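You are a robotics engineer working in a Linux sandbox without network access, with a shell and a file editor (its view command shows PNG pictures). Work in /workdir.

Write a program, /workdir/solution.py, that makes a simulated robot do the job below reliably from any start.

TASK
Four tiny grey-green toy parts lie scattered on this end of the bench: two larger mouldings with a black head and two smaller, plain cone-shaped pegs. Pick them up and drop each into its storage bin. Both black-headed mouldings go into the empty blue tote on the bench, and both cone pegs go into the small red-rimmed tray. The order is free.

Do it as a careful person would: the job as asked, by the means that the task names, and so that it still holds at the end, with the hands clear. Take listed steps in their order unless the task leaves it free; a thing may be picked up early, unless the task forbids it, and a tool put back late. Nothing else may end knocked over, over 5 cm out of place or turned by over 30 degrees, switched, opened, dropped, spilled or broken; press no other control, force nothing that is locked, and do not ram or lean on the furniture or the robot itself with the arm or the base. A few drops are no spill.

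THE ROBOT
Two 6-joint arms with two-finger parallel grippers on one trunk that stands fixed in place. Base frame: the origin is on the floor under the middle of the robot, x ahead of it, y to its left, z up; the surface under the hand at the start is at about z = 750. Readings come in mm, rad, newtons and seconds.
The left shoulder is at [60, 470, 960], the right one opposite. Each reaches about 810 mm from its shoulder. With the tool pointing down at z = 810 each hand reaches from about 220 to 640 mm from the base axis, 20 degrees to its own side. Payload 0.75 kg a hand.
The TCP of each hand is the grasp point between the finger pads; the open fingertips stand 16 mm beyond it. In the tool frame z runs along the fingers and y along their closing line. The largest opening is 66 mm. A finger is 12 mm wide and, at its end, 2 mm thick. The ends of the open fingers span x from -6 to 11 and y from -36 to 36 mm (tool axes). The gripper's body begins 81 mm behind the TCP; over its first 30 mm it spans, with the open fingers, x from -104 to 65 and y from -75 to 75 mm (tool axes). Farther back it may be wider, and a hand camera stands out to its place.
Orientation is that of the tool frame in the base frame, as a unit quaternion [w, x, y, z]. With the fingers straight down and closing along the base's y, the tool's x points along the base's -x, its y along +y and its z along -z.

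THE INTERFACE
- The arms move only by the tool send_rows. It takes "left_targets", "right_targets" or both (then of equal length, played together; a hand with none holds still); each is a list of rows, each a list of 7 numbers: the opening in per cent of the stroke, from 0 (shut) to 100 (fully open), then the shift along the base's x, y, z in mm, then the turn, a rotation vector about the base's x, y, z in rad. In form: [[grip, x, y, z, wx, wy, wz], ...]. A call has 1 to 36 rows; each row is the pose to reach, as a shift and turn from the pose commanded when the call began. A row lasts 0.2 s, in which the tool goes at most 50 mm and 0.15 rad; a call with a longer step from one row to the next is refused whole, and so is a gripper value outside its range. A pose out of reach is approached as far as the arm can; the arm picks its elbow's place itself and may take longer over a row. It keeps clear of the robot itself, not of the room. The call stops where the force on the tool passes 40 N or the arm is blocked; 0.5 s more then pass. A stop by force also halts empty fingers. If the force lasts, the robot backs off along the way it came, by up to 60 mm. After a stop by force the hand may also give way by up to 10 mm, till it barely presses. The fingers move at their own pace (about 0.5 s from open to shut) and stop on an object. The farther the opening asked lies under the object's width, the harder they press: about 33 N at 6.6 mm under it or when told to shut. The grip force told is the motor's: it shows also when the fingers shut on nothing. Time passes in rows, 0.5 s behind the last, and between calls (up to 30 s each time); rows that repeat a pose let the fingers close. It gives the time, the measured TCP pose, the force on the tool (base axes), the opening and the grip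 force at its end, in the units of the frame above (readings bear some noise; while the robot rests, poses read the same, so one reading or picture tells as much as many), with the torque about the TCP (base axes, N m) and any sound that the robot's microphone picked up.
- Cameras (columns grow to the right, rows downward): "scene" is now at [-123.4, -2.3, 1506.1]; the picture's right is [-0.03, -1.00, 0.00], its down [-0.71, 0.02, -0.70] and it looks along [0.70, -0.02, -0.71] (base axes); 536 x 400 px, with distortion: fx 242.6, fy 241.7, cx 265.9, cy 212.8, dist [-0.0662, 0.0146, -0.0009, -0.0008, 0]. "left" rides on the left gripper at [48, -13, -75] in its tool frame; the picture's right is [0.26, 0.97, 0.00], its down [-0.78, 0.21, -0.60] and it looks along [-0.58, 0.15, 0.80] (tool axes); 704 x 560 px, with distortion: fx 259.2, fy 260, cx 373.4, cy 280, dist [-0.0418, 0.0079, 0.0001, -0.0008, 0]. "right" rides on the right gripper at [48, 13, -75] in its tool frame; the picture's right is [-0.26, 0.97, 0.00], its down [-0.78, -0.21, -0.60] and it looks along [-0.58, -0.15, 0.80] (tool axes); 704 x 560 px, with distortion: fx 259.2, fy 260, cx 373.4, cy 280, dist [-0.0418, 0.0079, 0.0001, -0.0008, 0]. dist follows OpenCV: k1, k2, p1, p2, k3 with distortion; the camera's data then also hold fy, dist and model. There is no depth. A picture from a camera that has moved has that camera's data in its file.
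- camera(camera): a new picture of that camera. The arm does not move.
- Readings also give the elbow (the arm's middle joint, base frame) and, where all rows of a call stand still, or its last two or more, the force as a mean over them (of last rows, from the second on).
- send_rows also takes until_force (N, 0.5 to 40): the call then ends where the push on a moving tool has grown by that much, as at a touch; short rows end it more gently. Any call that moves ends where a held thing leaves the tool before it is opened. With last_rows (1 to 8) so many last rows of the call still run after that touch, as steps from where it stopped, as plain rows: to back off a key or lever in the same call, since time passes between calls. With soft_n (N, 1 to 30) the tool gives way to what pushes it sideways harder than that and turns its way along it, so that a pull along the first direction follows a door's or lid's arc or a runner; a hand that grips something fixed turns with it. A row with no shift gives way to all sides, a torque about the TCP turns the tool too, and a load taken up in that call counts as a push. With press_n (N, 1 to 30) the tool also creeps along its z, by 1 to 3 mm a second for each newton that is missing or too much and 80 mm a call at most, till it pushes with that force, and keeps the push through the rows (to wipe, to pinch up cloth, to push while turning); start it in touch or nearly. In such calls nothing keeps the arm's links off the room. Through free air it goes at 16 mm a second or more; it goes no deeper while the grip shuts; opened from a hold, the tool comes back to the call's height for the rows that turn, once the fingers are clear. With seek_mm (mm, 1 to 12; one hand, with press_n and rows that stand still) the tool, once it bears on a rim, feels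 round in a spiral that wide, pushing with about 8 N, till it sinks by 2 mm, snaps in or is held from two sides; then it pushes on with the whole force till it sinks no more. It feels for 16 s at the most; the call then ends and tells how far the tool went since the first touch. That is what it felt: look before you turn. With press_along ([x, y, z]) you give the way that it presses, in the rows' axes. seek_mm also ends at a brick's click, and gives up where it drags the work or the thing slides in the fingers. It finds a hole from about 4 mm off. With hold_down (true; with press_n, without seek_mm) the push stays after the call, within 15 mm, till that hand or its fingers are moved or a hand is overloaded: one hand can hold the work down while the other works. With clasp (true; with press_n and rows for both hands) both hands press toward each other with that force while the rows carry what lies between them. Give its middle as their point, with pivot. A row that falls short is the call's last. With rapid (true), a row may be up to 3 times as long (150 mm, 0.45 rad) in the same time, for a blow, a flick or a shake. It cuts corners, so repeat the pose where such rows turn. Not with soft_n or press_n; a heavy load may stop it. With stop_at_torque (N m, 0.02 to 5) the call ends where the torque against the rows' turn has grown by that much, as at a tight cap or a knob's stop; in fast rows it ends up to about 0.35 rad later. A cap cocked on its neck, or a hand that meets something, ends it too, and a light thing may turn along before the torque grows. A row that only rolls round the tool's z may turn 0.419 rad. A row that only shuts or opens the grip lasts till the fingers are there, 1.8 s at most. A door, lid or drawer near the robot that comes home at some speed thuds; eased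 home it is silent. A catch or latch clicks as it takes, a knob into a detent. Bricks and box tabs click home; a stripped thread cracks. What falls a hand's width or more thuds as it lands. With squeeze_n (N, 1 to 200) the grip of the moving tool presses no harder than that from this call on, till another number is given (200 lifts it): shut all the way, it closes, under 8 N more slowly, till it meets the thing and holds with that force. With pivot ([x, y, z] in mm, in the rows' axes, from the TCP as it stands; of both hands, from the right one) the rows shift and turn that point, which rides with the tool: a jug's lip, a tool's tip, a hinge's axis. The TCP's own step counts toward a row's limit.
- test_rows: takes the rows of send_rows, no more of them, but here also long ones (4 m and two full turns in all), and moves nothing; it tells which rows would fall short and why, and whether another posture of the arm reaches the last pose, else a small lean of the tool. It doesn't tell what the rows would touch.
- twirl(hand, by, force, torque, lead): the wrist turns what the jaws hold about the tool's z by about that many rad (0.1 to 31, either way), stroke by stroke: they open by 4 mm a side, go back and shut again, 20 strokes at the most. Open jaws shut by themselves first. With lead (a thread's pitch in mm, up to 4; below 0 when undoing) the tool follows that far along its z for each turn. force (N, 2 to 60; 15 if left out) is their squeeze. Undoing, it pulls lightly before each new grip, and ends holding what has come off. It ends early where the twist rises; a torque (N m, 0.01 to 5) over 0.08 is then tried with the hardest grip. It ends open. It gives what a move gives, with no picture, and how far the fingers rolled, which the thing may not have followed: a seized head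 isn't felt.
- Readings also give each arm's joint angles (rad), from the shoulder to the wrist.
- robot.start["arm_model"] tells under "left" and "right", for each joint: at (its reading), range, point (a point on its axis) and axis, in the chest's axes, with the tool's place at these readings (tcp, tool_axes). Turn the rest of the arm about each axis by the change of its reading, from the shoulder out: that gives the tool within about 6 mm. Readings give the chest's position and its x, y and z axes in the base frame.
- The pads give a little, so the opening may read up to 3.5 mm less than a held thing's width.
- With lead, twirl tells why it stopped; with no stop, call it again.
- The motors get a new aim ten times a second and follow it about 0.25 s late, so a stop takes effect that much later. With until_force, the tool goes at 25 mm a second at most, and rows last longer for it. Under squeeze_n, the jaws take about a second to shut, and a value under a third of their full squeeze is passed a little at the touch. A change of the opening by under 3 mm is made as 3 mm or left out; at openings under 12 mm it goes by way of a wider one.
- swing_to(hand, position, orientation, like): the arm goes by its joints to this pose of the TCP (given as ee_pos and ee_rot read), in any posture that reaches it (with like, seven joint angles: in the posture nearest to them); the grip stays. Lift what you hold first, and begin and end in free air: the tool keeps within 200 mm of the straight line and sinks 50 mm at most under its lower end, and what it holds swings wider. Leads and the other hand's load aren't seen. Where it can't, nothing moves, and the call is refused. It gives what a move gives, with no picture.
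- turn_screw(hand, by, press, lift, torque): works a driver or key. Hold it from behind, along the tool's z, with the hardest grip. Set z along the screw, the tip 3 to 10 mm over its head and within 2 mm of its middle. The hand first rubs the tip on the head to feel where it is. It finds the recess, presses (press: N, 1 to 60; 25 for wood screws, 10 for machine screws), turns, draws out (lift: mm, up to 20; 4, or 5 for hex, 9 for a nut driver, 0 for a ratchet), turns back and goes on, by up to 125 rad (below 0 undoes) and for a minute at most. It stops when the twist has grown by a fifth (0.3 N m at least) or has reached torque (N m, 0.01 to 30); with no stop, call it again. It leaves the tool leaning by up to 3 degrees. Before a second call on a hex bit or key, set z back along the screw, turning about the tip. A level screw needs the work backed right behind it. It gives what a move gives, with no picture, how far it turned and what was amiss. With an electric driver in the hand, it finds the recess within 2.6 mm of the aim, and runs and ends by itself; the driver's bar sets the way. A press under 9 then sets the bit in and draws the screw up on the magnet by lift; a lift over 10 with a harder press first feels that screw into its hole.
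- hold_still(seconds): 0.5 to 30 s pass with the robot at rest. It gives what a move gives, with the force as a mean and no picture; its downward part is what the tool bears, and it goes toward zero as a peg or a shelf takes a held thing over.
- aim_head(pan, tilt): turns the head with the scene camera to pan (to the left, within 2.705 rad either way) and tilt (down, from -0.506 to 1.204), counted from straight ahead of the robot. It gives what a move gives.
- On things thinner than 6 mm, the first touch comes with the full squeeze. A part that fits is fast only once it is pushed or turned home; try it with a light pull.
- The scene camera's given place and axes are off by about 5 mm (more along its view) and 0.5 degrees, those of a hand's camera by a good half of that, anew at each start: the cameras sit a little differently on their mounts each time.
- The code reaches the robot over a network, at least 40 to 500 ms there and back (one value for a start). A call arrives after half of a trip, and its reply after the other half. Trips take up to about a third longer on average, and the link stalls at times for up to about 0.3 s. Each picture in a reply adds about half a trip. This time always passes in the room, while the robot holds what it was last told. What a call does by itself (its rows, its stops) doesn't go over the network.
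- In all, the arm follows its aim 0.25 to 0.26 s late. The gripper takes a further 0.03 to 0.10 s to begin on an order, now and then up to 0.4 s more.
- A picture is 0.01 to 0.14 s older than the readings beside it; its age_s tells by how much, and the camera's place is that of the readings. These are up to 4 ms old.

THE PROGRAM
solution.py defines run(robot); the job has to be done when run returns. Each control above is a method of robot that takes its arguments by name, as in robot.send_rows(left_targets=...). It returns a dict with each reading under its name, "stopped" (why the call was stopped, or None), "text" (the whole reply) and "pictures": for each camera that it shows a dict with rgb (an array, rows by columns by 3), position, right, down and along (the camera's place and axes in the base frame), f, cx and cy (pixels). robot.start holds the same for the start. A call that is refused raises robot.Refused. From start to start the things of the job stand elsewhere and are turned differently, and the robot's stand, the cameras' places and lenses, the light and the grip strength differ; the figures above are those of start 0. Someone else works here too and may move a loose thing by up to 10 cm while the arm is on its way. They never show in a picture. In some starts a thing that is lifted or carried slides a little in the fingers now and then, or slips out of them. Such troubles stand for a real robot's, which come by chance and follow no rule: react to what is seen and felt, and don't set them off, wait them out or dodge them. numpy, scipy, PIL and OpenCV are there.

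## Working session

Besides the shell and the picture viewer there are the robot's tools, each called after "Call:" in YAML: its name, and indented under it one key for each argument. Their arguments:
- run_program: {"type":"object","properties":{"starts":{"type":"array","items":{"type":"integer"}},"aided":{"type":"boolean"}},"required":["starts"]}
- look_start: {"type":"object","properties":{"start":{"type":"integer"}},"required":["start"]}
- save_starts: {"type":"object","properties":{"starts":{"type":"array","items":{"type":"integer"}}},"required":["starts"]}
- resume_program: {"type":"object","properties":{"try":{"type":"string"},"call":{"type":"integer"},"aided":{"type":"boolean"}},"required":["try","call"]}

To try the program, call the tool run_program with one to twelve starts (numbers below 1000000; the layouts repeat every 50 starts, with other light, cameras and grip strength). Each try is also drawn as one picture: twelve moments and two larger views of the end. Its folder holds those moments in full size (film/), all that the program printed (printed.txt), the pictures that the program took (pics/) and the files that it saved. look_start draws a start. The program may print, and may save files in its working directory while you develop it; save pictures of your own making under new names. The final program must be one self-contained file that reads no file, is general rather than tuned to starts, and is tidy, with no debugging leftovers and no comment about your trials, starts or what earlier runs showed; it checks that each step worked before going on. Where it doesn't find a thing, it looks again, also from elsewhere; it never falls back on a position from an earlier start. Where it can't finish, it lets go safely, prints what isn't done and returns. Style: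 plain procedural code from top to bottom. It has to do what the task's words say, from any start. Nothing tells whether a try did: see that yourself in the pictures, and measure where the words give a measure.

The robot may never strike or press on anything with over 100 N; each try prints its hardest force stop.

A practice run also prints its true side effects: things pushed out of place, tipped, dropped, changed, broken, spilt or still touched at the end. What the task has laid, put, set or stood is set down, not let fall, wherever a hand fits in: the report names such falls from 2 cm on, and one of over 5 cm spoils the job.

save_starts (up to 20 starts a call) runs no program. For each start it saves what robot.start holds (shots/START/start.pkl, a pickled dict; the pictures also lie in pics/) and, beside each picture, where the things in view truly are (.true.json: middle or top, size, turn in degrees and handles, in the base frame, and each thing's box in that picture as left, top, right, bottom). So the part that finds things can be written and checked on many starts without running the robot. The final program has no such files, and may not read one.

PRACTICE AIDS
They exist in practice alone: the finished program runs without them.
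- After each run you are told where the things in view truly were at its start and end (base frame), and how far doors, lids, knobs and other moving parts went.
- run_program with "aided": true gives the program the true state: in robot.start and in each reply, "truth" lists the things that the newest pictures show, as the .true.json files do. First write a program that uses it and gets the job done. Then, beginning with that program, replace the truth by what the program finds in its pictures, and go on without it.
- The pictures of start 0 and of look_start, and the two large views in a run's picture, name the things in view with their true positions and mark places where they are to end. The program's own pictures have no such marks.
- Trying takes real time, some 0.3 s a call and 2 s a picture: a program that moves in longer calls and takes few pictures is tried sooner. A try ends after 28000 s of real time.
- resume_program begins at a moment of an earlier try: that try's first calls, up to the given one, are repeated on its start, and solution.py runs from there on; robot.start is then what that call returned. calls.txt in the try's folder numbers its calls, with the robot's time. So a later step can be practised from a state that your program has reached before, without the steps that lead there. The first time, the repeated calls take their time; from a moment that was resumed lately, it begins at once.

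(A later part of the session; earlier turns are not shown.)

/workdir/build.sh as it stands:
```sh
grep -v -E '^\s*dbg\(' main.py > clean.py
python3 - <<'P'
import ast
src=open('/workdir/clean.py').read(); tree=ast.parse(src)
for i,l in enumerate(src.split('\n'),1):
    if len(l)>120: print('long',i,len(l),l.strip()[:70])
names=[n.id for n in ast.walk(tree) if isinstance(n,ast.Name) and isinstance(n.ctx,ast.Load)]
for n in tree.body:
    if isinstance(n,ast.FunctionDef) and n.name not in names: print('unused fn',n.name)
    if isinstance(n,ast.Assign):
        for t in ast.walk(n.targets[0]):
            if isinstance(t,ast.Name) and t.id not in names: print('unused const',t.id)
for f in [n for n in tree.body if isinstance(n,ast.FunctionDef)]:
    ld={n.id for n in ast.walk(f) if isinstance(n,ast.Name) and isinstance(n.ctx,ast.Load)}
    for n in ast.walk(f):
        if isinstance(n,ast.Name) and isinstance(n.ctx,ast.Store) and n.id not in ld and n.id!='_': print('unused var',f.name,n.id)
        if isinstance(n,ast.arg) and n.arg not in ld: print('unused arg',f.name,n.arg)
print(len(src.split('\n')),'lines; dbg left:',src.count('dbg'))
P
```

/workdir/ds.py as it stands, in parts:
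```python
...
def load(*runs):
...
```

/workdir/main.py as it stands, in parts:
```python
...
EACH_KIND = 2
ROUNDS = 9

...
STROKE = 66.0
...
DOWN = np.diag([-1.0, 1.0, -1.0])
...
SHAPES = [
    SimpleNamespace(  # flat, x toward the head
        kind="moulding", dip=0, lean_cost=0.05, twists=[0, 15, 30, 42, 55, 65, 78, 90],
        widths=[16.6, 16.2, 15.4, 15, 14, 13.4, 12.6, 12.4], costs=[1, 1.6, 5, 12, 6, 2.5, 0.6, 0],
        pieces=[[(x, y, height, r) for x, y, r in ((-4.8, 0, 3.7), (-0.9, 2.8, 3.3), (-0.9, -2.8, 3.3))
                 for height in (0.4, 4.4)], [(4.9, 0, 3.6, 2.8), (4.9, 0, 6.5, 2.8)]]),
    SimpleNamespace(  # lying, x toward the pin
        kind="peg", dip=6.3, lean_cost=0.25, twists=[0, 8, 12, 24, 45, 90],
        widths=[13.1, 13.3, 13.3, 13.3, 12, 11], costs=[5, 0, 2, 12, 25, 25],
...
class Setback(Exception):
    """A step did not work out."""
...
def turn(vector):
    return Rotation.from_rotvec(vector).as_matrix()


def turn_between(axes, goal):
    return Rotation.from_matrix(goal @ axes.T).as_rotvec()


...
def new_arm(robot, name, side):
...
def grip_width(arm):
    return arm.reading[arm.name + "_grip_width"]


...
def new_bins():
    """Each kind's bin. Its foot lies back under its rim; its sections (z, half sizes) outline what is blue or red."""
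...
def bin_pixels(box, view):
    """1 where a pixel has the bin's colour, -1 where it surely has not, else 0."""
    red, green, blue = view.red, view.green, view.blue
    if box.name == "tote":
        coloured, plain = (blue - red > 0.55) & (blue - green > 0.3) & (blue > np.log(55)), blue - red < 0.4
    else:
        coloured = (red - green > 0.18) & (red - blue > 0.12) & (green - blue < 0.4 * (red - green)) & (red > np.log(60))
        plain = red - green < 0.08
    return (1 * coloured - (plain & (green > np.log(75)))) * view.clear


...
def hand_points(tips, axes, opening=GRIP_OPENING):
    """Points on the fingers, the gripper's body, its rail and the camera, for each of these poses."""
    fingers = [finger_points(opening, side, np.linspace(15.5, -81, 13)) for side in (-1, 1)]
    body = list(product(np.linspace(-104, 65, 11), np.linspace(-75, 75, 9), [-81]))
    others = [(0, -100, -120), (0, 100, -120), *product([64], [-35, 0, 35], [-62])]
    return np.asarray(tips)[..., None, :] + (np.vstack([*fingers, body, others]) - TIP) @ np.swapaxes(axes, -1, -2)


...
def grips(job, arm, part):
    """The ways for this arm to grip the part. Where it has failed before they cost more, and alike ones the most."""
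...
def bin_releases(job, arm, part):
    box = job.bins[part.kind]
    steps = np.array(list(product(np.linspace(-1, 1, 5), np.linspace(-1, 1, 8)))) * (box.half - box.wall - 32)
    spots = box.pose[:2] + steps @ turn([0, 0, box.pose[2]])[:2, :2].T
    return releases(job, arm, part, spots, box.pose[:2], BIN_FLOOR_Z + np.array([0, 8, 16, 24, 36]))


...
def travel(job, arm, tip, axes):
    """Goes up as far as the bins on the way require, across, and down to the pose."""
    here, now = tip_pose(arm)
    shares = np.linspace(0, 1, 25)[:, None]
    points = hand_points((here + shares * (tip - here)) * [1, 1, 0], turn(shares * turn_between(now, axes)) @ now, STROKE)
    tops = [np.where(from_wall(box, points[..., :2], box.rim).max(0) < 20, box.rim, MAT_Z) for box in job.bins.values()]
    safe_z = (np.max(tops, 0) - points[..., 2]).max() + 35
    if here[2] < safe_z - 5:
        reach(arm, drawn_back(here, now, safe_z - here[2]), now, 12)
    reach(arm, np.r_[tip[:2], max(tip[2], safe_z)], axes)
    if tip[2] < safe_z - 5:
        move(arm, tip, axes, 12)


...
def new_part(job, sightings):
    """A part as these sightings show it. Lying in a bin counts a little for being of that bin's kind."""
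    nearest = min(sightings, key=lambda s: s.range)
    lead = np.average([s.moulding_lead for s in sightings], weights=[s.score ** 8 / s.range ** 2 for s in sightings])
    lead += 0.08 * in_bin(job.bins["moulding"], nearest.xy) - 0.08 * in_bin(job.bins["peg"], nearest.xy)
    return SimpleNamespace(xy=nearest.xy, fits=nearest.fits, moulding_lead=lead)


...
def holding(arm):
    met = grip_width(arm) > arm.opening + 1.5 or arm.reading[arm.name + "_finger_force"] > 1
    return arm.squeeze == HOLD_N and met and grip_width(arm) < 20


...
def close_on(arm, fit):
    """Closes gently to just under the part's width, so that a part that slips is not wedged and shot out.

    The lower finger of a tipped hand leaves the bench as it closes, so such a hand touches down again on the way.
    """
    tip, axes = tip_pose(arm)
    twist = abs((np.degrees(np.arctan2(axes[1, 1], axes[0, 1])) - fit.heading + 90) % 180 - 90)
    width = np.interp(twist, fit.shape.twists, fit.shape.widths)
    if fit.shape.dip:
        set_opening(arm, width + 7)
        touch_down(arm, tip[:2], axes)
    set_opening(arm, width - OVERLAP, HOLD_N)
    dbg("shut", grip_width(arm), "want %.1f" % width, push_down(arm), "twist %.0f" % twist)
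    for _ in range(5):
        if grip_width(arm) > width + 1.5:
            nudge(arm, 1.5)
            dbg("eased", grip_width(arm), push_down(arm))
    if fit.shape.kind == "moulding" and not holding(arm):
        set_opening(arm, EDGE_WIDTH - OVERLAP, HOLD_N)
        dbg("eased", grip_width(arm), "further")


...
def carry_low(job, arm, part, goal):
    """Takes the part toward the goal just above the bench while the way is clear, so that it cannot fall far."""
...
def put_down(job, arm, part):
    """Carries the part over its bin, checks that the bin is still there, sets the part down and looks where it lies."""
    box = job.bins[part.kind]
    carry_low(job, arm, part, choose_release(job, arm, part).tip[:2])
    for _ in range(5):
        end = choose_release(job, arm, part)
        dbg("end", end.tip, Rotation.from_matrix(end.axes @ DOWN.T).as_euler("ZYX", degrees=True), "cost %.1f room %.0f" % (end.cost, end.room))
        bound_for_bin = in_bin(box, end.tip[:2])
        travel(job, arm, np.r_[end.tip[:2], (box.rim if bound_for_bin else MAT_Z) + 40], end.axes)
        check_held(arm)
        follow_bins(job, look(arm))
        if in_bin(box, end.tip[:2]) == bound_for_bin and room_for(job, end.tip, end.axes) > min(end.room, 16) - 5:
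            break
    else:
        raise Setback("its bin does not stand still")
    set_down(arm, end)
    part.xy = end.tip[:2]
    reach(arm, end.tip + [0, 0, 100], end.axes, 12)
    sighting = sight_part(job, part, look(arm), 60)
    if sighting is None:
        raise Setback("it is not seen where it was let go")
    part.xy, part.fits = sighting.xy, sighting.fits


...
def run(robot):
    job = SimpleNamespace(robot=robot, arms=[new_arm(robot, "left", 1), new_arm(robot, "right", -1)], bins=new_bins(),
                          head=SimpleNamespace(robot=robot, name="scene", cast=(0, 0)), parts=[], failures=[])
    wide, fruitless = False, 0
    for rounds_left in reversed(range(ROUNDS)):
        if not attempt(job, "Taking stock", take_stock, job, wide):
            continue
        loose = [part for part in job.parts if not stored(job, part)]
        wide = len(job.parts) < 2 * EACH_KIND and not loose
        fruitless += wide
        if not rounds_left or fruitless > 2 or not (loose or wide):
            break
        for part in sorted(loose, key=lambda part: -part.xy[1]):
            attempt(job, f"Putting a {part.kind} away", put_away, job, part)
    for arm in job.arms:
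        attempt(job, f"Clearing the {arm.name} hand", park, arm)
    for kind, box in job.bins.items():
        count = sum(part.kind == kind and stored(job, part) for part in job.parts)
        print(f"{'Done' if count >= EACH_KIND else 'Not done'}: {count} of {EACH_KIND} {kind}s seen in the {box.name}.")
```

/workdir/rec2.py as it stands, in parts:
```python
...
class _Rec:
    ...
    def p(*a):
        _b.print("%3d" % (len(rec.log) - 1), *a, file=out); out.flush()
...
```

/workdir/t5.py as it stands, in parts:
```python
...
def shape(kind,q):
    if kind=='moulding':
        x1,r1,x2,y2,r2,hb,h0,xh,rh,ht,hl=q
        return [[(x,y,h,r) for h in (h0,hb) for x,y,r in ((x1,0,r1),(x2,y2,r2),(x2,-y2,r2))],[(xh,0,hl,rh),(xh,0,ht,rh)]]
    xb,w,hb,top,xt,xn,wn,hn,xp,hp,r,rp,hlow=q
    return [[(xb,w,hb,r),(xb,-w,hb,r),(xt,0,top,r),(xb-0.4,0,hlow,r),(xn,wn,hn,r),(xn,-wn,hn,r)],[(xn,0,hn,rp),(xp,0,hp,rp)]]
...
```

View /workdir/v.png

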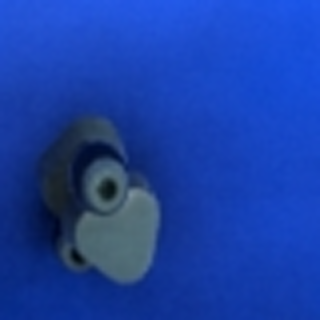

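```bash
cd /workdir; cp main.py main_v18.py; python3 - <<'E'
s=open('main.py').read()
def rep(old,new):
    global s
    assert s.count(old)==1,old
    s=s.replace(old,new)
rep('''    met = grip_width(arm) > arm.opening + 1.5 or arm.reading[arm.name + "_finger_force"] > 1
''','''    met = grip_width(arm) > arm.opening + 1.3 or arm.reading[arm.name + "_finger_force"] > 0.5
''')
rep('''    if fit.shape.kind == "moulding" and not holding(arm):
''','''    if fit.shape.kind == "moulding" and grip_width(arm) < arm.opening + 1:
''')
rep('''    return SimpleNamespace(xy=nearest.xy, fits=nearest.fits, moulding_lead=lead)''','''    return SimpleNamespace(xy=nearest.xy, fits=nearest.fits, moulding_lead=lead, in_transit=False)''')
rep('''    box = job.bins[part.kind]
    carry_low(''','''    box, part.in_transit = job.bins[part.kind], True
    carry_low(''')
rep('''        raise Setback("it is not seen where it was let go")
    part.xy, part.fits = sighting.xy, sighting.fits
''','''        raise Setback("it is not seen where it was let go")
    part.xy, part.fits, part.in_transit = sighting.xy, sighting.fits, False
''')
rep('''put_away, job, part)
''','''put_away, job, part)
            if part.in_transit:  # it may lie anywhere now, so take stock before going on
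                break
''')
rep("ROUNDS = 9","ROUNDS = 14")
rep("dip=6.3, lean_cost=0.25","dip=6.3, lean_cost=0.5")
rep('''        coloured = (red - green > 0.18) & (red - blue > 0.12) & (green - blue < 0.4 * (red - green)) & (red > np.log(60))
        plain = red - green < 0.08
''','''        redness = red - green
        coloured = (redness > 0.18) & (red - blue > 0.12) & (green - blue < 0.4 * redness) & (red > np.log(60))
        plain = redness < 0.08
''')
rep('''    points = hand_points((here + shares * (tip - here)) * [1, 1, 0], turn(shares * turn_between(now, axes)) @ now, STROKE)
''','''    way = (here + shares * (tip - here)) * [1, 1, 0]
    points = hand_points(way, turn(shares * turn_between(now, axes)) @ now, STROKE)
''')
open('main.py','w').write(s)
E
bash build.sh; cat > t20.py <<'E'
import pickle,numpy as np,main as M
from types import SimpleNamespace as NS
from scipy.spatial.transform import Rotation
np.set_printoptions(precision=1,suppress=True,linewidth=200)
M.dbg=lambda *a:None
L=pickle.load(open('runs/033_start154/log.pkl','rb'))
rob=NS(start=L[0][2]); job=NS(arms=[M.new_arm(rob,'left',1),M.new_arm(rob,'right',-1)],bins=M.new_bins(),parts=[],failures=[])
job.bins['moulding'].pose=np.array([580,-75,0.]); job.bins['peg'].pose=np.array([557,219,0.])
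for xy in ([486,327],[486,250],[490,250],[495,250],[550,335],[620,250],[550,100],[480,100]):
  for h in (30,75,120,165):
    part=NS(xy=np.array(xy,float),kind='peg',fits=[NS(shape=M.SHAPES[1],score=1,heading=h)])
    g=M.grips(job,job.arms[0],part)
    print(xy,h,[(Rotation.from_matrix(p.axes@M.DOWN.T).as_euler('ZYX',degrees=True)[:2].round(),round(p.cost,1),round(p.room)) for p in g[:1]])
E
python3 t20.py
```

```text
unused fn run
1033 lines; dbg left: 0
[486, 327] 30 [(array([-52.,   1.]), np.float64(6.0), 7)]
[486, 327] 75 [(array([-23.,  -1.]), np.float64(5.5), 8)]
[486, 327] 120 [(array([46.,  2.]), np.float64(15.6), 5)]
[486, 327] 165 [(array([55., -2.]), np.float64(16.7), 5)]
[486, 250] 30 [(array([  1., -17.]), np.float64(43.2), 6)]
[486, 250] 75 [(array([ -1., -21.]), np.float64(20.1), 7)]
[486, 250] 120 [(array([  8., -17.]), np.float64(26.9), 6)]
[486, 250] 165 [(array([ -1., -14.]), np.float64(36.1), 6)]
[490, 250] 30 [(array([  2., -24.]), np.float64(58.4), 4)]
[490, 250] 75 [(array([  3., -20.]), np.float64(35.3), 3)]
[490, 250] 120 [(array([  4., -25.]), np.float64(41.7), 4)]
[490, 250] 165 [(array([ -0., -21.]), np.float64(44.9), 4)]
[495, 250] 30 [(array([  2., -24.]), np.float64(90.7), -1)]
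[495, 250] 75 [(array([  3., -20.]), np.float64(67.5), -2)]
[495, 250] 120 [(array([  4., -25.]), np.float64(74.0), -1)]
[495, 250] 165 [(array([ -0., -21.]), np.float64(77.4), -1)]
[550, 335] 30 [(array([-82., -17.]), np.float64(27.1), 6)]
[550, 335] 75 [(array([-91., -14.]), np.float64(36.4), 6)]
[550, 335] 120 [(array([-91., -13.]), np.float64(36.3), 6)]
[550, 335] 165 [(array([-95., -16.]), np.float64(16.8), 6)]
[620, 250] 30 [(array([  1., -10.]), np.float64(90.8), -2)]
[620, 250] 75 [(array([-2., -7.]), np.float64(68.0), -3)]
[620, 250] 120 []
[620, 250] 165 []
[550, 100] 30 [(array([-77., -24.]), np.float64(75.2), -2)]
[550, 100] 75 [(array([-90., -21.]), np.float64(66.5), 2)]
[550, 100] 120 [(array([-91., -13.]), np.float64(49.2), 4)]
[550, 100] 165 [(array([-99., -16.]), np.float64(42.6), 1)]
[480, 100] 30 [(array([-50., -14.]), np.float64(13.6), 7)]
[480, 100] 75 [(array([-20., -23.]), np.float64(17.7), 6)]
[480, 100] 120 [(array([26., -0.]), np.float64(10.3), 6)]
[480, 100] 165 [(array([-95., -16.]), np.float64(15.9), 7)]
```

```bash
cd /workdir; cat main.py rec.py > solution.py; python3 -c "import solution"
```

```text
(no output)
```

Call:
run_program:
  starts: [179,182,183,184,185,186,187,188,189,161,154,211]
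  aided: true

```text
start 179: the program ran to its end; ended at 372 s after 260 calls; force stops 0; side effects: none; picture: runs/034_start179/film.png
truly, at the start (base frame, mm): black-headed moulding middle [362.0, -94.0, 757.0], turned 139.0 degrees; empty blue tote middle [526.0, -79.0, 786.0], turned -90.0 degrees; black-headed moulding middle [266.0, -99.0, 757.0], turned -10.0 degrees; cone peg middle [323.0, 180.0, 755.0], turned -90.0 degrees; small red tray middle [501.0, 213.0, 763.0], turned -90.0 degrees; cone peg middle [308.0, 254.0, 755.0], turned -20.0 degrees; red stop button of the right fume booth middle [458.0, 548.0, 985.0], slid to -0.0 (shut 0.0, open 4.0); green start button of the right fume booth middle [458.0, 554.0, 898.0], slid to -0.0 (shut 0.0, open 4.0); fan speed knob of the right fume booth middle [455.0, 548.0, 820.0], turned to 0.0 degrees (shut 0.0, open 120.0)
truly, at the end (base frame, mm): empty blue tote middle [526.0, -79.0, 786.0], turned -90.0 degrees; black-headed moulding middle [575.0, -93.0, 758.0], turned 0.0 degrees; cone peg middle [513.0, 202.0, 757.0], turned 21.0 degrees; small red tray middle [501.0, 213.0, 763.0], turned -90.0 degrees; cone peg middle [494.0, 247.0, 758.0], turned -11.0 degrees; steel paint mask with 4 windows middle [425.0, 710.0, 759.0], turned -90.0 degrees
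truly, parts that move: red stop button of the right fume booth slides from 0 (shut) to 4 (open) mm: -0 at the start, -0 to -0 on the way, -0 at the end; green start button of the right fume booth slides from 0 (shut) to 4 (open) mm: -0 at the start, -0 to -0 on the way, -0 at the end; fan speed knob of the right fume booth turns from 0 (shut) to 120 (open) degrees: 0 at the start, 0 to 0 on the way, 0 at the end
Done: 2 of 2 mouldings seen in the tote.
Done: 2 of 2 pegs seen in the tray.

start 182: the program ran to its end; ended at 600 s after 375 calls; force stops 0; side effects: none; picture: runs/034_start182/film.png
truly, at the start (base frame, mm): black-headed moulding middle [286.0, 34.0, 757.0], turned 22.0 degrees; empty blue tote middle [526.0, -79.0, 786.0], turned -90.0 degrees; black-headed moulding middle [295.0, -61.0, 757.0], turned -91.0 degrees; cone peg middle [323.0, 180.0, 755.0], turned -90.0 degrees; small red tray middle [501.0, 213.0, 763.0], turned -90.0 degrees; cone peg middle [308.0, 254.0, 755.0], turned -20.0 degrees; red stop button of the right fume booth middle [458.0, 548.0, 985.0], slid to -0.0 (shut 0.0, open 4.0); green start button of the right fume booth middle [458.0, 554.0, 898.0], slid to -0.0 (shut 0.0, open 4.0); fan speed knob of the right fume booth middle [455.0, 548.0, 820.0], turned to 0.0 degrees (shut 0.0, open 120.0)
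truly, at the end (base frame, mm): empty blue tote middle [526.0, -79.0, 786.0], turned -90.0 degrees; black-headed moulding middle [570.0, -93.0, 758.0], turned -172.0 degrees; cone peg middle [496.0, 177.0, 758.0], turned 164.0 degrees; small red tray middle [501.0, 213.0, 763.0], turned -90.0 degrees; cone peg middle [499.0, 229.0, 758.0], turned -14.0 degrees; fan speed knob of the right fume booth middle [455.0, 548.0, 820.0], turned to 0.0 degrees (shut 0.0, open 120.0); steel paint mask with 4 windows middle [425.0, 710.0, 759.0], turned -90.0 degrees
truly, parts that move: red stop button of the right fume booth slides from 0 (shut) to 4 (open) mm: -0 at the start, -0 to -0 on the way, -0 at the end; green start button of the right fume booth slides from 0 (shut) to 4 (open) mm: -0 at the start, -0 to -0 on the way, -0 at the end; fan speed knob of the right fume booth turns from 0 (shut) to 120 (open) degrees: 0 at the start, 0 to 0 on the way, 0 at the end
Done: 2 of 2 mouldings seen in the tote.
Done: 2 of 2 pegs seen in the tray.

start 183: the program ran to its end; ended at 379 s after 270 calls; force stops 0; side effects: none; picture: runs/034_start183/film.png
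truly, at the start (base frame, mm): black-headed moulding middle [294.0, -95.0, 757.0], turned 129.0 degrees; empty blue tote middle [526.0, -79.0, 786.0], turned -90.0 degrees; black-headed moulding middle [380.0, -137.0, 757.0], turned 1.0 degrees; cone peg middle [323.0, 180.0, 755.0], turned -90.0 degrees; small red tray middle [501.0, 213.0, 763.0], turned -90.0 degrees; cone peg middle [308.0, 254.0, 755.0], turned -20.0 degrees; red stop button of the right fume booth middle [458.0, 548.0, 985.0], slid to -0.0 (shut 0.0, open 4.0); green start button of the right fume booth middle [458.0, 554.0, 898.0], slid to -0.0 (shut 0.0, open 4.0)
truly, at the end (base frame, mm): empty blue tote middle [526.0, -79.0, 786.0], turned -90.0 degrees; black-headed moulding middle [525.0, -91.0, 759.0], turned 79.0 degrees; cone peg middle [498.0, 172.0, 758.0], turned 7.0 degrees; small red tray middle [501.0, 212.0, 763.0], turned -90.0 degrees; cone peg middle [502.0, 231.0, 758.0], turned -14.0 degrees; steel paint mask with 4 windows middle [425.0, 710.0, 759.0], turned -90.0 degrees
truly, parts that move: red stop button of the right fume booth slides from 0 (shut) to 4 (open) mm: -0 at the start, -0 to -0 on the way, -0 at the end; green start button of the right fume booth slides from 0 (shut) to 4 (open) mm: -0 at the start, -0 to -0 on the way, -0 at the end; fan speed knob of the right fume booth turns from 0 (shut) to 120 (open) degrees: 0 at the start, 0 to 0 on the way, 0 at the end
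Done: 2 of 2 mouldings seen in the tote.
Done: 2 of 2 pegs seen in the tray.

start 184: the program ran to its end; ended at 370 s after 283 calls; force stops 0; side effects: none; picture: runs/034_start184/film.png
truly, at the start (base frame, mm): black-headed moulding middle [392.0, 70.0, 757.0], turned 179.0 degrees; empty blue tote middle [526.0, -79.0, 786.0], turned -90.0 degrees; black-headed moulding middle [377.0, -36.0, 757.0], turned -82.0 degrees; cone peg middle [323.0, 180.0, 755.0], turned -90.0 degrees; small red tray middle [501.0, 213.0, 763.0], turned -90.0 degrees; cone peg middle [308.0, 254.0, 755.0], turned -20.0 degrees; red stop button of the right fume booth middle [458.0, 548.0, 985.0], slid to -0.0 (shut 0.0, open 4.0); green start button of the right fume booth middle [458.0, 554.0, 898.0], slid to -0.0 (shut 0.0, open 4.0); fan speed knob of the right fume booth middle [455.0, 548.0, 820.0], turned to 0.0 degrees (shut 0.0, open 120.0)
truly, at the end (base frame, mm): empty blue tote middle [526.0, -79.0, 786.0], turned -90.0 degrees; black-headed moulding middle [572.0, -92.0, 758.0], turned -89.0 degrees; cone peg middle [500.0, 178.0, 758.0], turned -15.0 degrees; small red tray middle [501.0, 213.0, 763.0], turned -90.0 degrees; cone peg middle [506.0, 225.0, 758.0], turned 4.0 degrees; fan speed knob of the right fume booth middle [455.0, 548.0, 820.0], turned to 0.0 degrees (shut 0.0, open 120.0)
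truly, parts that move: red stop button of the right fume booth slides from 0 (shut) to 4 (open) mm: -0 at the start, -0 to -0 on the way, -0 at the end; green start button of the right fume booth slides from 0 (shut) to 4 (open) mm: -0 at the start, -0 to -0 on the way, -0 at the end; fan speed knob of the right fume booth turns from 0 (shut) to 120 (open) degrees: 0 at the start, 0 to 0 on the way, 0 at the end
Putting a moulding away: stopped in row 12 (right hand): the held thing left the tool; the commanded pose is now the measured one
Done: 2 of 2 mouldings seen in the tote.
Done: 2 of 2 pegs seen in the tray.

start 185: the program ran to its end; ended at 393 s after 292 calls; force stops 0; side effects: none; picture: runs/034_start185/film.png
truly, at the start (base frame, mm): black-headed moulding middle [319.0, 43.0, 757.0], turned 20.0 degrees; empty blue tote middle [476.0, -79.0, 786.0], turned -90.0 degrees; black-headed moulding middle [295.0, -102.0, 757.0], turned 121.0 degrees; cone peg middle [273.0, 180.0, 755.0], turned -90.0 degrees; small red tray middle [451.0, 212.0, 763.0], turned -90.0 degrees; cone peg middle [258.0, 254.0, 755.0], turned -20.0 degrees; red stop button of the right fume booth middle [408.0, 548.0, 985.0], slid to -0.0 (shut 0.0, open 4.0); green start button of the right fume booth middle [408.0, 554.0, 898.0], slid to -0.0 (shut 0.0, open 4.0); fan speed knob of the right fume booth middle [405.0, 548.0, 820.0], turned to 0.0 degrees (shut 0.0, open 120.0)
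truly, at the end (base frame, mm): black-headed moulding middle [475.0, -89.0, 759.0], turned 72.0 degrees; empty blue tote middle [476.0, -79.0, 786.0], turned -90.0 degrees; black-headed moulding middle [520.0, -85.0, 758.0], turned -176.0 degrees; cone peg middle [450.0, 177.0, 758.0], turned 5.0 degrees; small red tray middle [451.0, 212.0, 763.0], turned -90.0 degrees; cone peg middle [443.0, 224.0, 758.0], turned -15.0 degrees; fan speed knob of the right fume booth middle [405.0, 548.0, 820.0], turned to 0.0 degrees (shut 0.0, open 120.0); steel paint mask with 4 windows middle [375.0, 710.0, 759.0], turned -90.0 degrees
truly, parts that move: red stop button of the right fume booth slides from 0 (shut) to 4 (open) mm: -0 at the start, -0 to -0 on the way, -0 at the end; green start button of the right fume booth slides from 0 (shut) to 4 (open) mm: -0 at the start, -0 to -0 on the way, -0 at the end; fan speed knob of the right fume booth turns from 0 (shut) to 120 (open) degrees: 0 at the start, 0 to 0 on the way, 0 at the end
Done: 2 of 2 mouldings seen in the tote.
Done: 2 of 2 pegs seen in the tray.

start 186: the program ran to its end; ended at 519 s after 413 calls; force stops 0; side effects: none; picture: runs/034_start186/film.png
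truly, at the start (base frame, mm): black-headed moulding middle [296.0, 39.0, 757.0], turned -19.0 degrees; empty blue tote middle [476.0, -79.0, 786.0], turned -90.0 degrees; black-headed moulding middle [237.0, -136.0, 757.0], turned -109.0 degrees; cone peg middle [273.0, 180.0, 755.0], turned -90.0 degrees; small red tray middle [451.0, 213.0, 763.0], turned -90.0 degrees; cone peg middle [258.0, 254.0, 755.0], turned -20.0 degrees; red stop button of the right fume booth middle [408.0, 548.0, 985.0], slid to -0.0 (shut 0.0, open 4.0); green start button of the right fume booth middle [408.0, 554.0, 898.0], slid to -0.0 (shut 0.0, open 4.0); fan speed knob of the right fume booth middle [405.0, 548.0, 820.0], turned to 0.0 degrees (shut 0.0, open 120.0)
truly, at the end (base frame, mm): black-headed moulding middle [468.0, -92.0, 760.0], turned 78.0 degrees; empty blue tote middle [476.0, -79.0, 786.0], turned -90.0 degrees; cone peg middle [423.0, 193.0, 759.0], turned 46.0 degrees; small red tray middle [451.0, 212.0, 763.0], turned -90.0 degrees; cone peg middle [449.0, 217.0, 758.0], turned 1.0 degrees; fan speed knob of the right fume booth middle [405.0, 548.0, 820.0], turned to 0.0 degrees (shut 0.0, open 120.0); steel paint mask with 4 windows middle [375.0, 710.0, 759.0], turned -90.0 degrees
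truly, parts that move: red stop button of the right fume booth slides from 0 (shut) to 4 (open) mm: -0 at the start, -0 to -0 on the way, -0 at the end; green start button of the right fume booth slides from 0 (shut) to 4 (open) mm: -0 at the start, -0 to -0 on the way, -0 at the end; fan speed knob of the right fume booth turns from 0 (shut) to 120 (open) degrees: 0 at the start, 0 to 0 on the way, 0 at the end
Putting a peg away: stopped in row 4 (left hand): the held thing left the tool; the commanded pose is now the measured one
Putting a peg away: stopped in row 9 (left hand): the held thing left the tool; the commanded pose is now the measured one
Done: 2 of 2 mouldings seen in the tote.
Done: 2 of 2 pegs seen in the tray.

start 187: the program ran to its end; ended at 410 s after 264 calls; force stops 0; side effects: none; picture: runs/034_start187/film.png
truly, at the start (base frame, mm): black-headed moulding middle [429.0, -147.0, 757.0], turned 72.0 degrees; empty blue tote middle [576.0, -129.0, 786.0], turned -90.0 degrees; black-headed moulding middle [389.0, -106.0, 757.0], turned 165.0 degrees; cone peg middle [373.0, 130.0, 755.0], turned -90.0 degrees; small red tray middle [551.0, 163.0, 763.0], turned -90.0 degrees; cone peg middle [358.0, 204.0, 755.0], turned -20.0 degrees; red stop button of the right fume booth middle [508.0, 498.0, 985.0], slid to -0.0 (shut 0.0, open 4.0); green start button of the right fume booth middle [508.0, 504.0, 898.0], slid to -0.0 (shut 0.0, open 4.0); fan speed knob of the right fume booth middle [505.0, 498.0, 820.0], turned to 0.0 degrees (shut 0.0, open 120.0)
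truly, at the end (base frame, mm): black-headed moulding middle [555.0, -200.0, 760.0], turned 85.0 degrees; empty blue tote middle [576.0, -129.0, 786.0], turned -90.0 degrees; black-headed moulding middle [632.0, -166.0, 758.0], turned 167.0 degrees; cone peg middle [565.0, 149.0, 757.0], turned -16.0 degrees; small red tray middle [551.0, 163.0, 763.0], turned -90.0 degrees; cone peg middle [557.0, 180.0, 758.0], turned -6.0 degrees; fan speed knob of the right fume booth middle [505.0, 498.0, 820.0], turned to 0.0 degrees (shut 0.0, open 120.0); steel paint mask with 4 windows middle [475.0, 660.0, 759.0], turned -90.0 degrees
truly, parts that move: red stop button of the right fume booth slides from 0 (shut) to 4 (open) mm: -0 at the start, -0 to -0 on the way, -0 at the end; green start button of the right fume booth slides from 0 (shut) to 4 (open) mm: -0 at the start, -0 to -0 on the way, -0 at the end; fan speed knob of the right fume booth turns from 0 (shut) to 120 (open) degrees: 0 at the start, 0 to 0 on the way, 0 at the end
Done: 2 of 2 mouldings seen in the tote.
Done: 2 of 2 pegs seen in the tray.

start 188: the program ran to its end; ended at 360 s after 269 calls; force stops 0; side effects: none; picture: runs/034_start188/film.png
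truly, at the start (base frame, mm): black-headed moulding middle [346.0, 62.0, 757.0], turned -72.0 degrees; empty blue tote middle [576.0, -79.0, 786.0], turned -90.0 degrees; black-headed moulding middle [433.0, -41.0, 757.0], turned 140.0 degrees; cone peg middle [373.0, 180.0, 755.0], turned -90.0 degrees; small red tray middle [551.0, 213.0, 763.0], turned -90.0 degrees; cone peg middle [358.0, 254.0, 755.0], turned -20.0 degrees; red stop button of the right fume booth middle [508.0, 548.0, 985.0], slid to -0.0 (shut 0.0, open 4.0); green start button of the right fume booth middle [508.0, 554.0, 898.0], slid to -0.0 (shut 0.0, open 4.0); fan speed knob of the right fume booth middle [505.0, 548.0, 820.0], turned to 0.0 degrees (shut 0.0, open 120.0)
truly, at the end (base frame, mm): black-headed moulding middle [614.0, -113.0, 759.0], turned 180.0 degrees; empty blue tote middle [576.0, -79.0, 786.0], turned -90.0 degrees; cone peg middle [544.0, 254.0, 758.0], turned 7.0 degrees; small red tray middle [551.0, 213.0, 763.0], turned -90.0 degrees; cone peg middle [552.0, 210.0, 758.0], turned -9.0 degrees; green start button of the right fume booth middle [508.0, 554.0, 898.0], slid to -0.0 (shut 0.0, open 4.0); fan speed knob of the right fume booth middle [505.0, 548.0, 820.0], turned to 0.0 degrees (shut 0.0, open 120.0)
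truly, parts that move: red stop button of the right fume booth slides from 0 (shut) to 4 (open) mm: -0 at the start, -0 to -0 on the way, -0 at the end; green start button of the right fume booth slides from 0 (shut) to 4 (open) mm: -0 at the start, -0 to -0 on the way, -0 at the end; fan speed knob of the right fume booth turns from 0 (shut) to 120 (open) degrees: 0 at the start, 0 to 0 on the way, 0 at the end
Done: 2 of 2 mouldings seen in the tote.
Done: 2 of 2 pegs seen in the tray.

start 189: the program ran to its end; ended at 434 s after 311 calls; force stops 0; side effects: none; picture: runs/034_start189/film.png
truly, at the start (base frame, mm): black-headed moulding middle [318.0, 84.0, 757.0], turned 72.0 degrees; empty blue tote middle [476.0, -79.0, 786.0], turned -90.0 degrees; black-headed moulding middle [325.0, -58.0, 757.0], turned 74.0 degrees; cone peg middle [273.0, 180.0, 755.0], turned -90.0 degrees; small red tray middle [451.0, 212.0, 763.0], turned -90.0 degrees; cone peg middle [258.0, 254.0, 755.0], turned -20.0 degrees; red stop button of the right fume booth middle [408.0, 548.0, 985.0], slid to -0.0 (shut 0.0, open 4.0); green start button of the right fume booth middle [408.0, 554.0, 898.0], slid to -0.0 (shut 0.0, open 4.0); fan speed knob of the right fume booth middle [405.0, 548.0, 820.0], turned to 0.0 degrees (shut 0.0, open 120.0)
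truly, at the end (base frame, mm): black-headed moulding middle [472.0, -100.0, 759.0], turned 107.0 degrees; empty blue tote middle [476.0, -79.0, 786.0], turned -90.0 degrees; cone peg middle [455.0, 178.0, 758.0], turned -11.0 degrees; small red tray middle [451.0, 212.0, 763.0], turned -90.0 degrees; cone peg middle [462.0, 222.0, 758.0], turned 154.0 degrees; red stop button of the right fume booth middle [408.0, 548.0, 985.0], slid to -0.0 (shut 0.0, open 4.0); green start button of the right fume booth middle [408.0, 554.0, 898.0], slid to -0.0 (shut 0.0, open 4.0); fan speed knob of the right fume booth middle [405.0, 548.0, 820.0], turned to 0.0 degrees (shut 0.0, open 120.0); steel paint mask with 4 windows middle [375.0, 710.0, 759.0], turned -90.0 degrees
truly, parts that move: red stop button of the right fume booth slides from 0 (shut) to 4 (open) mm: -0 at the start, -0 to -0 on the way, -0 at the end; green start button of the right fume booth slides from 0 (shut) to 4 (open) mm: -0 at the start, -0 to -0 on the way, -0 at the end; fan speed knob of the right fume booth turns from 0 (shut) to 120 (open) degrees: 0 at the start, 0 to 0 on the way, 0 at the end
Putting a peg away: stopped in row 4 (left hand): the held thing left the tool; the commanded pose is now the measured one
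Done: 2 of 2 mouldings seen in the tote.
Done: 2 of 2 pegs seen in the tray.

start 161: the program ran to its end; ended at 475 s after 292 calls; force stops 0; side effects: none; picture: runs/034_start161/film.png
truly, at the start (base frame, mm): black-headed moulding middle [403.0, 98.0, 757.0], turned -7.0 degrees; empty blue tote middle [526.0, -79.0, 786.0], turned -90.0 degrees; black-headed moulding middle [310.0, -60.0, 757.0], turned -88.0 degrees; cone peg middle [323.0, 180.0, 755.0], turned -90.0 degrees; small red tray middle [501.0, 213.0, 763.0], turned -90.0 degrees; cone peg middle [308.0, 254.0, 755.0], turned -20.0 degrees; red stop button of the right fume booth middle [458.0, 548.0, 985.0], slid to -0.0 (shut 0.0, open 4.0); green start button of the right fume booth middle [458.0, 554.0, 898.0], slid to -0.0 (shut 0.0, open 4.0); fan speed knob of the right fume booth middle [455.0, 548.0, 820.0], turned to 0.0 degrees (shut 0.0, open 120.0)
truly, at the end (base frame, mm): empty blue tote middle [526.0, -79.0, 786.0], turned -90.0 degrees; black-headed moulding middle [582.0, -87.0, 758.0], turned -166.0 degrees; cone peg middle [507.0, 251.0, 757.0], turned -165.0 degrees; small red tray middle [501.0, 213.0, 763.0], turned -90.0 degrees; cone peg middle [491.0, 231.0, 758.0], turned -28.0 degrees
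truly, parts that move: red stop button of the right fume booth slides from 0 (shut) to 4 (open) mm: -0 at the start, -0 to -0 on the way, -0 at the end; green start button of the right fume booth slides from 0 (shut) to 4 (open) mm: -0 at the start, -0 to -0 on the way, -0 at the end; fan speed knob of the right fume booth turns from 0 (shut) to 120 (open) degrees: 0 at the start, 0 to 0 on the way, 0 at the end
Putting a peg away: stopped in row 3 (left hand): the held thing left the tool; the commanded pose is now the measured one
Done: 2 of 2 mouldings seen in the tote.
Done: 2 of 2 pegs seen in the tray.

start 154: the program ran to its end; ended at 408 s after 262 calls; force stops 0; side effects: none; picture: runs/034_start154/film.png
truly, at the start (base frame, mm): black-headed moulding middle [334.0, -71.0, 757.0], turned 146.0 degrees; empty blue tote middle [576.0, -79.0, 786.0], turned -90.0 degrees; black-headed moulding middle [445.0, -64.0, 757.0], turned -3.0 degrees; cone peg middle [373.0, 180.0, 755.0], turned -90.0 degrees; small red tray middle [551.0, 213.0, 763.0], turned -90.0 degrees; cone peg middle [358.0, 254.0, 755.0], turned -20.0 degrees; red stop button of the right fume booth middle [508.0, 548.0, 985.0], slid to -0.0 (shut 0.0, open 4.0)
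truly, at the end (base frame, mm): empty blue tote middle [576.0, -79.0, 786.0], turned -90.0 degrees; black-headed moulding middle [623.0, -115.0, 758.0], turned -1.0 degrees; cone peg middle [560.0, 210.0, 757.0], turned -13.0 degrees; small red tray middle [551.0, 213.0, 763.0], turned -90.0 degrees; cone peg middle [567.0, 257.0, 757.0], turned -27.0 degrees; fan speed knob of the right fume booth middle [505.0, 548.0, 820.0], turned to 0.0 degrees (shut 0.0, open 120.0)
truly, parts that move: red stop button of the right fume booth slides from 0 (shut) to 4 (open) mm: -0 at the start, -0 to -0 on the way, -0 at the end; green start button of the right fume booth slides from 0 (shut) to 4 (open) mm: -0 at the start, -0 to -0 on the way, -0 at the end; fan speed knob of the right fume booth turns from 0 (shut) to 120 (open) degrees: 0 at the start, 0 to 0 on the way, 0 at the end
Done: 2 of 2 mouldings seen in the tote.
Done: 2 of 2 pegs seen in the tray.

start 211: the program ran to its end; ended at 455 s after 320 calls; force stops 0; side effects: none; picture: runs/034_start211/film.png
truly, at the start (base frame, mm): black-headed moulding middle [403.0, 98.0, 757.0], turned -7.0 degrees; empty blue tote middle [526.0, -79.0, 786.0], turned -90.0 degrees; black-headed moulding middle [310.0, -60.0, 757.0], turned -88.0 degrees; cone peg middle [323.0, 180.0, 755.0], turned -90.0 degrees; small red tray middle [501.0, 212.0, 763.0], turned -90.0 degrees; cone peg middle [308.0, 254.0, 755.0], turned -20.0 degrees; red stop button of the right fume booth middle [458.0, 548.0, 985.0], slid to -0.0 (shut 0.0, open 4.0); green start button of the right fume booth middle [458.0, 554.0, 898.0], slid to -0.0 (shut 0.0, open 4.0); fan speed knob of the right fume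 booth middle [455.0, 548.0, 820.0], turned to 0.0 degrees (shut 0.0, open 120.0)
truly, at the end (base frame, mm): black-headed moulding middle [573.0, -91.0, 758.0], turned -25.0 degrees; empty blue tote middle [526.0, -79.0, 786.0], turned -90.0 degrees; cone peg middle [494.0, 138.0, 758.0], turned 178.0 degrees; small red tray middle [501.0, 212.0, 763.0], turned -90.0 degrees; cone peg middle [497.0, 217.0, 758.0], turned -8.0 degrees
truly, parts that move: red stop button of the right fume booth slides from 0 (shut) to 4 (open) mm: -0 at the start, -0 to -0 on the way, -0 at the end; green start button of the right fume booth slides from 0 (shut) to 4 (open) mm: -0 at the start, -0 to -0 on the way, -0 at the end; fan speed knob of the right fume booth turns from 0 (shut) to 120 (open) degrees: 0 at the start, 0 to 0 on the way, 0 at the end
Done: 2 of 2 mouldings seen in the tote.
Done: 2 of 2 pegs seen in the tray.
```

```bash
cd /workdir; python3 brief.py runs/034_start{182,184,186,189,161,211,185} | grep -v "^PART2[0-9] " | cut -c1-600; cat > endtruth.py <<'E'
# last known true place of every part, against the true bins
import pickle,sys,numpy as np
for run in sys.argv[1:]:
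    L=pickle.load(open(run+'/log.pkl','rb'))
    seen={'peg':[],'mould':[]}; bins={}
    for j,(n,k,r) in enumerate(L):
        for t in r.get('truth',[]):
            if 'tote' in t['name']: bins['mould']=t['centre']
            if 'red tray' in t['name']: bins['peg']=t['centre']
        for kind in seen:
            ps=[t['centre'] for t in r.get('truth',[]) if kind in t['name']]
            if len(ps)==2: seen[kind]=(j,ps)
    ok=[all(abs(p[0]-bins[k][0])<h[0] and abs(p[1]-bins[k][1])<h[1] and p[2]<770 for p in seen[k][1]) for k,h in (('peg',(50,95)),('mould',(85,140)))]
    print(run[5:],ok,len(L),seen['peg'][0],seen['mould'][0])
E
python3 endtruth.py runs/032* runs/033* runs/034*
```

```text
== runs/034_start182
23 p L | (309,251) y-14 l-1 bT(0.99) 0.7,-0.2 z756.8 shut 10.1/13.3 r10.8 | (300,257) y-8 l1 bT(0.98) 0.2,0.0 z756.7 shut 10.8/13.3 r10.8 | (305,262) y-14 l-1 bT(0.99) -0.0,-0.1 z756.8 shut 12.9/13.3 r12.9 END rel z764 w12.9
144 p L | (324,176) y-100 l1 bT(0.99) 0.3,-0.7 z756.7 shut 11.9/13.3 r11.9 | (323,171) y32 l-1 | (321,171) y30 l-1 bT(0.99) 0.1,-0.1 z756.6 shut 12.9/13.3 r12.9 END rel z763 w12.9
247 m R | (285,36) y26 l8 bT(0.97) 0.1,-0.4 z753.6 shut 12.6/12.4 r12.6 END rel z770 w12.6
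302 m R | (294,-58) y86 l-0 bT(0.95) -0.6,-0.4 z752.7 shut 12.6/12.5 r12.6 END rel z767 w12.6
PART374 p(492,173)-0.19* p(495,226)-0.17* m(565,-93)0.11* m(488,-151)0.14*
== runs/034_start184
26 p L | (307,256) y-12 l-1 bT(0.98) -1.1,-1.0 z756.4 shut 13.7/13.3 r13.7 END rel z765 w13.7
80 p L | (324,182) y-96 l1 bT(0.98) -0.4,-0.1 z756.8 shut 13.3/13.2 r13.3 END rel z762 w13.3
141 m R | (392,69) y12 l36 bT(0.95) 0.4,-0.5 z756.4 shut 12.3/12.6 r12.4 END !!Putting a moulding away: stopped in row 12 (right hand): the held thin
PART208 p(505,228)-0.20* p(499,183)-0.17* m(372,-38)0.11 m(541,-148)0.12*
214 m R | (374,-38) y6 l8 bT(0.94) -0.3,-1.2 z754.1 shut 17.2/16.4 r17.1 END rel z762 w17.1
PART281 p(505,227)-0.19* p(499,182)-0.17* m(541,-147)0.12* m(568,-95)0.15*
== runs/034_start186
25 p L | (261,257) y-12 l-1 bT(0.99) 1.7,1.2 z755.4 shut 13.0/13.2 r13.0 END !!Putting a peg away: stopped in row 4 (left hand): the held thing left 
PART89 p(279,182)-0.10 p(361,314)-0.05 m(291,36)0.09 m(229,-140)0.10
93 p L | (361,312) y-12 l1 bT(0.98) 0.2,0.2 z755.9 shut 11.5/13.3 r10.7 | (366,314) y-22 l1 bT(0.98) 1.4,-0.6 z755.9 shut 13.0/13.3 r13.0 END rel z764 w13.0
182 p L | (278,182) y-98 l1 bT(0.99) 1.1,-1.3 z755.3 shut 10.6/13.3 r10.6 | (276,185) y-34 l1 | (276,185) y-34 l1 bT(0.98) -0.7,-0.0 z755.3 shut 13.0/13.3 r13.0 END !!Putting a peg away: stopped in row 9 (left hand): the held thing left 
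PART288 p(452,220)-0.14* p(427,196)-0.13* m(291,34)0.09 m(228,-140)0.10
294 m R | (290,35) y-20 l-0 bT(0.98) -1.0,-0.1 z753.7 shut 12.7/12.4 r12.7 END rel z765 w12.7
347 m R | (229,-141) y-8 l-0 bT(0.96) -0.4,-0.4 z753.8 shut 16.6/16.4 r16.6 END rel z769 w16.6
PART411 p(451,220)-0.16* p(427,196)-0.14* m(461,-98)0.15* m(459,-156)0.16*
== runs/034_start189
25 p L | (254,251) y-12 l-1 bT(0.99) -0.9,-1.0 z757.3 shut 13.0/13.3 r13.0 !!Putting a peg away: stopped in row 4 (left hand): the held thing left 
PART77 p(269,177)-0.10 p(355,392)-0.06 m(328,-58)0.11 m(321,85)0.13
81 p L | (355,392) y-32 l1 bT(0.98) -0.2,0.4 z757.6 shut 13.4/13.3 r13.4 END rel z764 w13.4
134 p L | (268,178) y-98 l1 bT(0.99) 0.7,1.8 z757.5 shut 13.4/13.3 r13.4 END rel z763 w13.4
192 m R | (323,88) y58 l30 bT(0.96) -1.6,0.2 z757.2 shut 12.6/12.6 r12.6 END rel z762 w12.0
243 m R | (328,-58) y-6 l8 bT(0.97) 0.3,-0.9 z755.2 shut 16.8/16.3 r16.8 END rel z770 w16.8
PART309 p(458,221)-0.23* p(449,175)-0.16* m(473,-101)0.14* m(463,-164)0.15*
== runs/034_start161
26 p L | (313,263) y-12 l-1 bT(0.99) 0.6,0.3 z755.3 shut 13.4/13.3 r13.4 END rel z761 w13.4
82 p L | (331,189) y-98 l1 bT(0.99) -1.6,0.2 z755.5 shut 12.9/13.3 r12.9 END !!Putting a peg away: stopped in row 3 (left hand): the held thing left 
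PART156 p(495,247)-0.16* p(511,268)-0.15* m(316,-58)0.09 m(410,101)0.11
162 m R | (414,100) y22 l36 bT(0.97) -0.1,-2.2 z757.5 shut 15.1/13.6 r11.8 END rel z769 w11.8
218 m R | (319,-60) y88 l-0 bT(0.96) -0.8,-0.5 z753.7 shut 12.6/12.5 r12.6 END rel z767 w12.6
PART290 p(495,247)-0.17* p(511,267)-0.14* m(586,-85)0.11* m(501,-150)0.17*
== runs/034_start211
25 p L | (313,263) y-10 l-1 bT(0.98) -0.1,0.2 z754.9 shut 12.9/13.3 r12.9 END rel z764 w12.9
81 p L | (331,189) y-98 l1 | (331,188) y-98 l1 bT(0.99) 1.1,-1.5 z755.0 shut 11.2/13.3 r11.2 | (334,191) y2 l-1 | (333,193) y2 l-1 bT(0.99) 0.0,-0.2 z755.0 shut 13.2/13.3 r13.2 END rel z765 w13.2
191 m R | (414,99) y22 l36 bT(0.94) 0.7,0.3 z757.5 shut 15.8/13.7 e15.8 e12.2 e11.9 r11.9 END rel z766 w11.9
249 m R | (319,-59) y92 l-0 bT(0.96) 0.8,1.6 z753.8 shut 12.5/12.4 r12.5 END rel z773 w12.5
PART318 p(500,154)-0.18* p(501,234)-0.15* m(511,-155)0.13* m(578,-90)0.16*
== runs/034_start185
25 p L | (267,251) y-14 l-1 bT(0.98) 1.2,0.8 z755.5 shut 13.0/13.3 r13.0 END rel z761 w13.0
78 p L | (283,176) y-100 l1 bT(0.98) 0.9,-0.5 z756.2 shut 11.2/13.3 r11.2 | (286,167) y-110 l-1 bT(0.98) -1.2,1.5 z756.5 shut 13.1/13.3 r13.1 END rel z763 w13.1
173 m R | (329,36) y24 l15 bT(0.90) 0.4,-1.1 z753.3 shut 12.7/12.4 r12.7 END rel z762 w12.7
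222 m R | (300,-110) y-58 l-0 bT(0.99) 0.4,0.5 z752.2 shut 12.7/12.4 r12.7 END rel z765 w12.7
PART290 p(451,221)-0.16* p(458,174)-0.15* m(524,-95)0.13* m(480,-99)0.15*
032_start100 [True, True] 257 256 256
032_start51 [True, True] 295 294 294
032_start53 [True, True] 260 259 259
032_start59 [True, True] 291 290 290
032_start64 [True, True] 380 379 379
032_start71 [True, True] 305 304 304
032_start74 [True, True] 448 447 447
032_start75 [True, True] 310 309 309
032_start77 [True, True] 346 345 345
032_start78 [True, True] 275 274 274
032_start80 [True, True] 269 268 268
032_start81 [True, True] 266 265 265
033_start154 [True, True] 654 653 653
033_start156 [True, True] 306 305 305
033_start157 [True, True] 270 269 269
033_start161 [True, True] 352 346 351
033_start163 [True, True] 304 303 303
033_start166 [True, True] 267 266 266
033_start167 [True, True] 269 268 268
033_start169 [True, True] 292 291 291
033_start170 [True, True] 263 262 262
033_start172 [True, True] 318 317 317
033_start173 [True, True] 262 261 261
033_start176 [True, True] 277 276 276
034_start154 [True, True] 263 262 262
034_start161 [True, True] 293 292 292
034_start179 [True, True] 261 260 260
034_start182 [True, True] 376 375 375
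034_start183 [True, True] 271 270 270
034_start184 [True, True] 284 283 283
034_start185 [True, True] 293 292 292
034_start186 [True, True] 414 413 413
034_start187 [True, True] 265 264 264
034_start188 [True, True] 270 269 269
034_start189 [True, True] 312 311 311
034_start211 [True, True] 321 320 320
```

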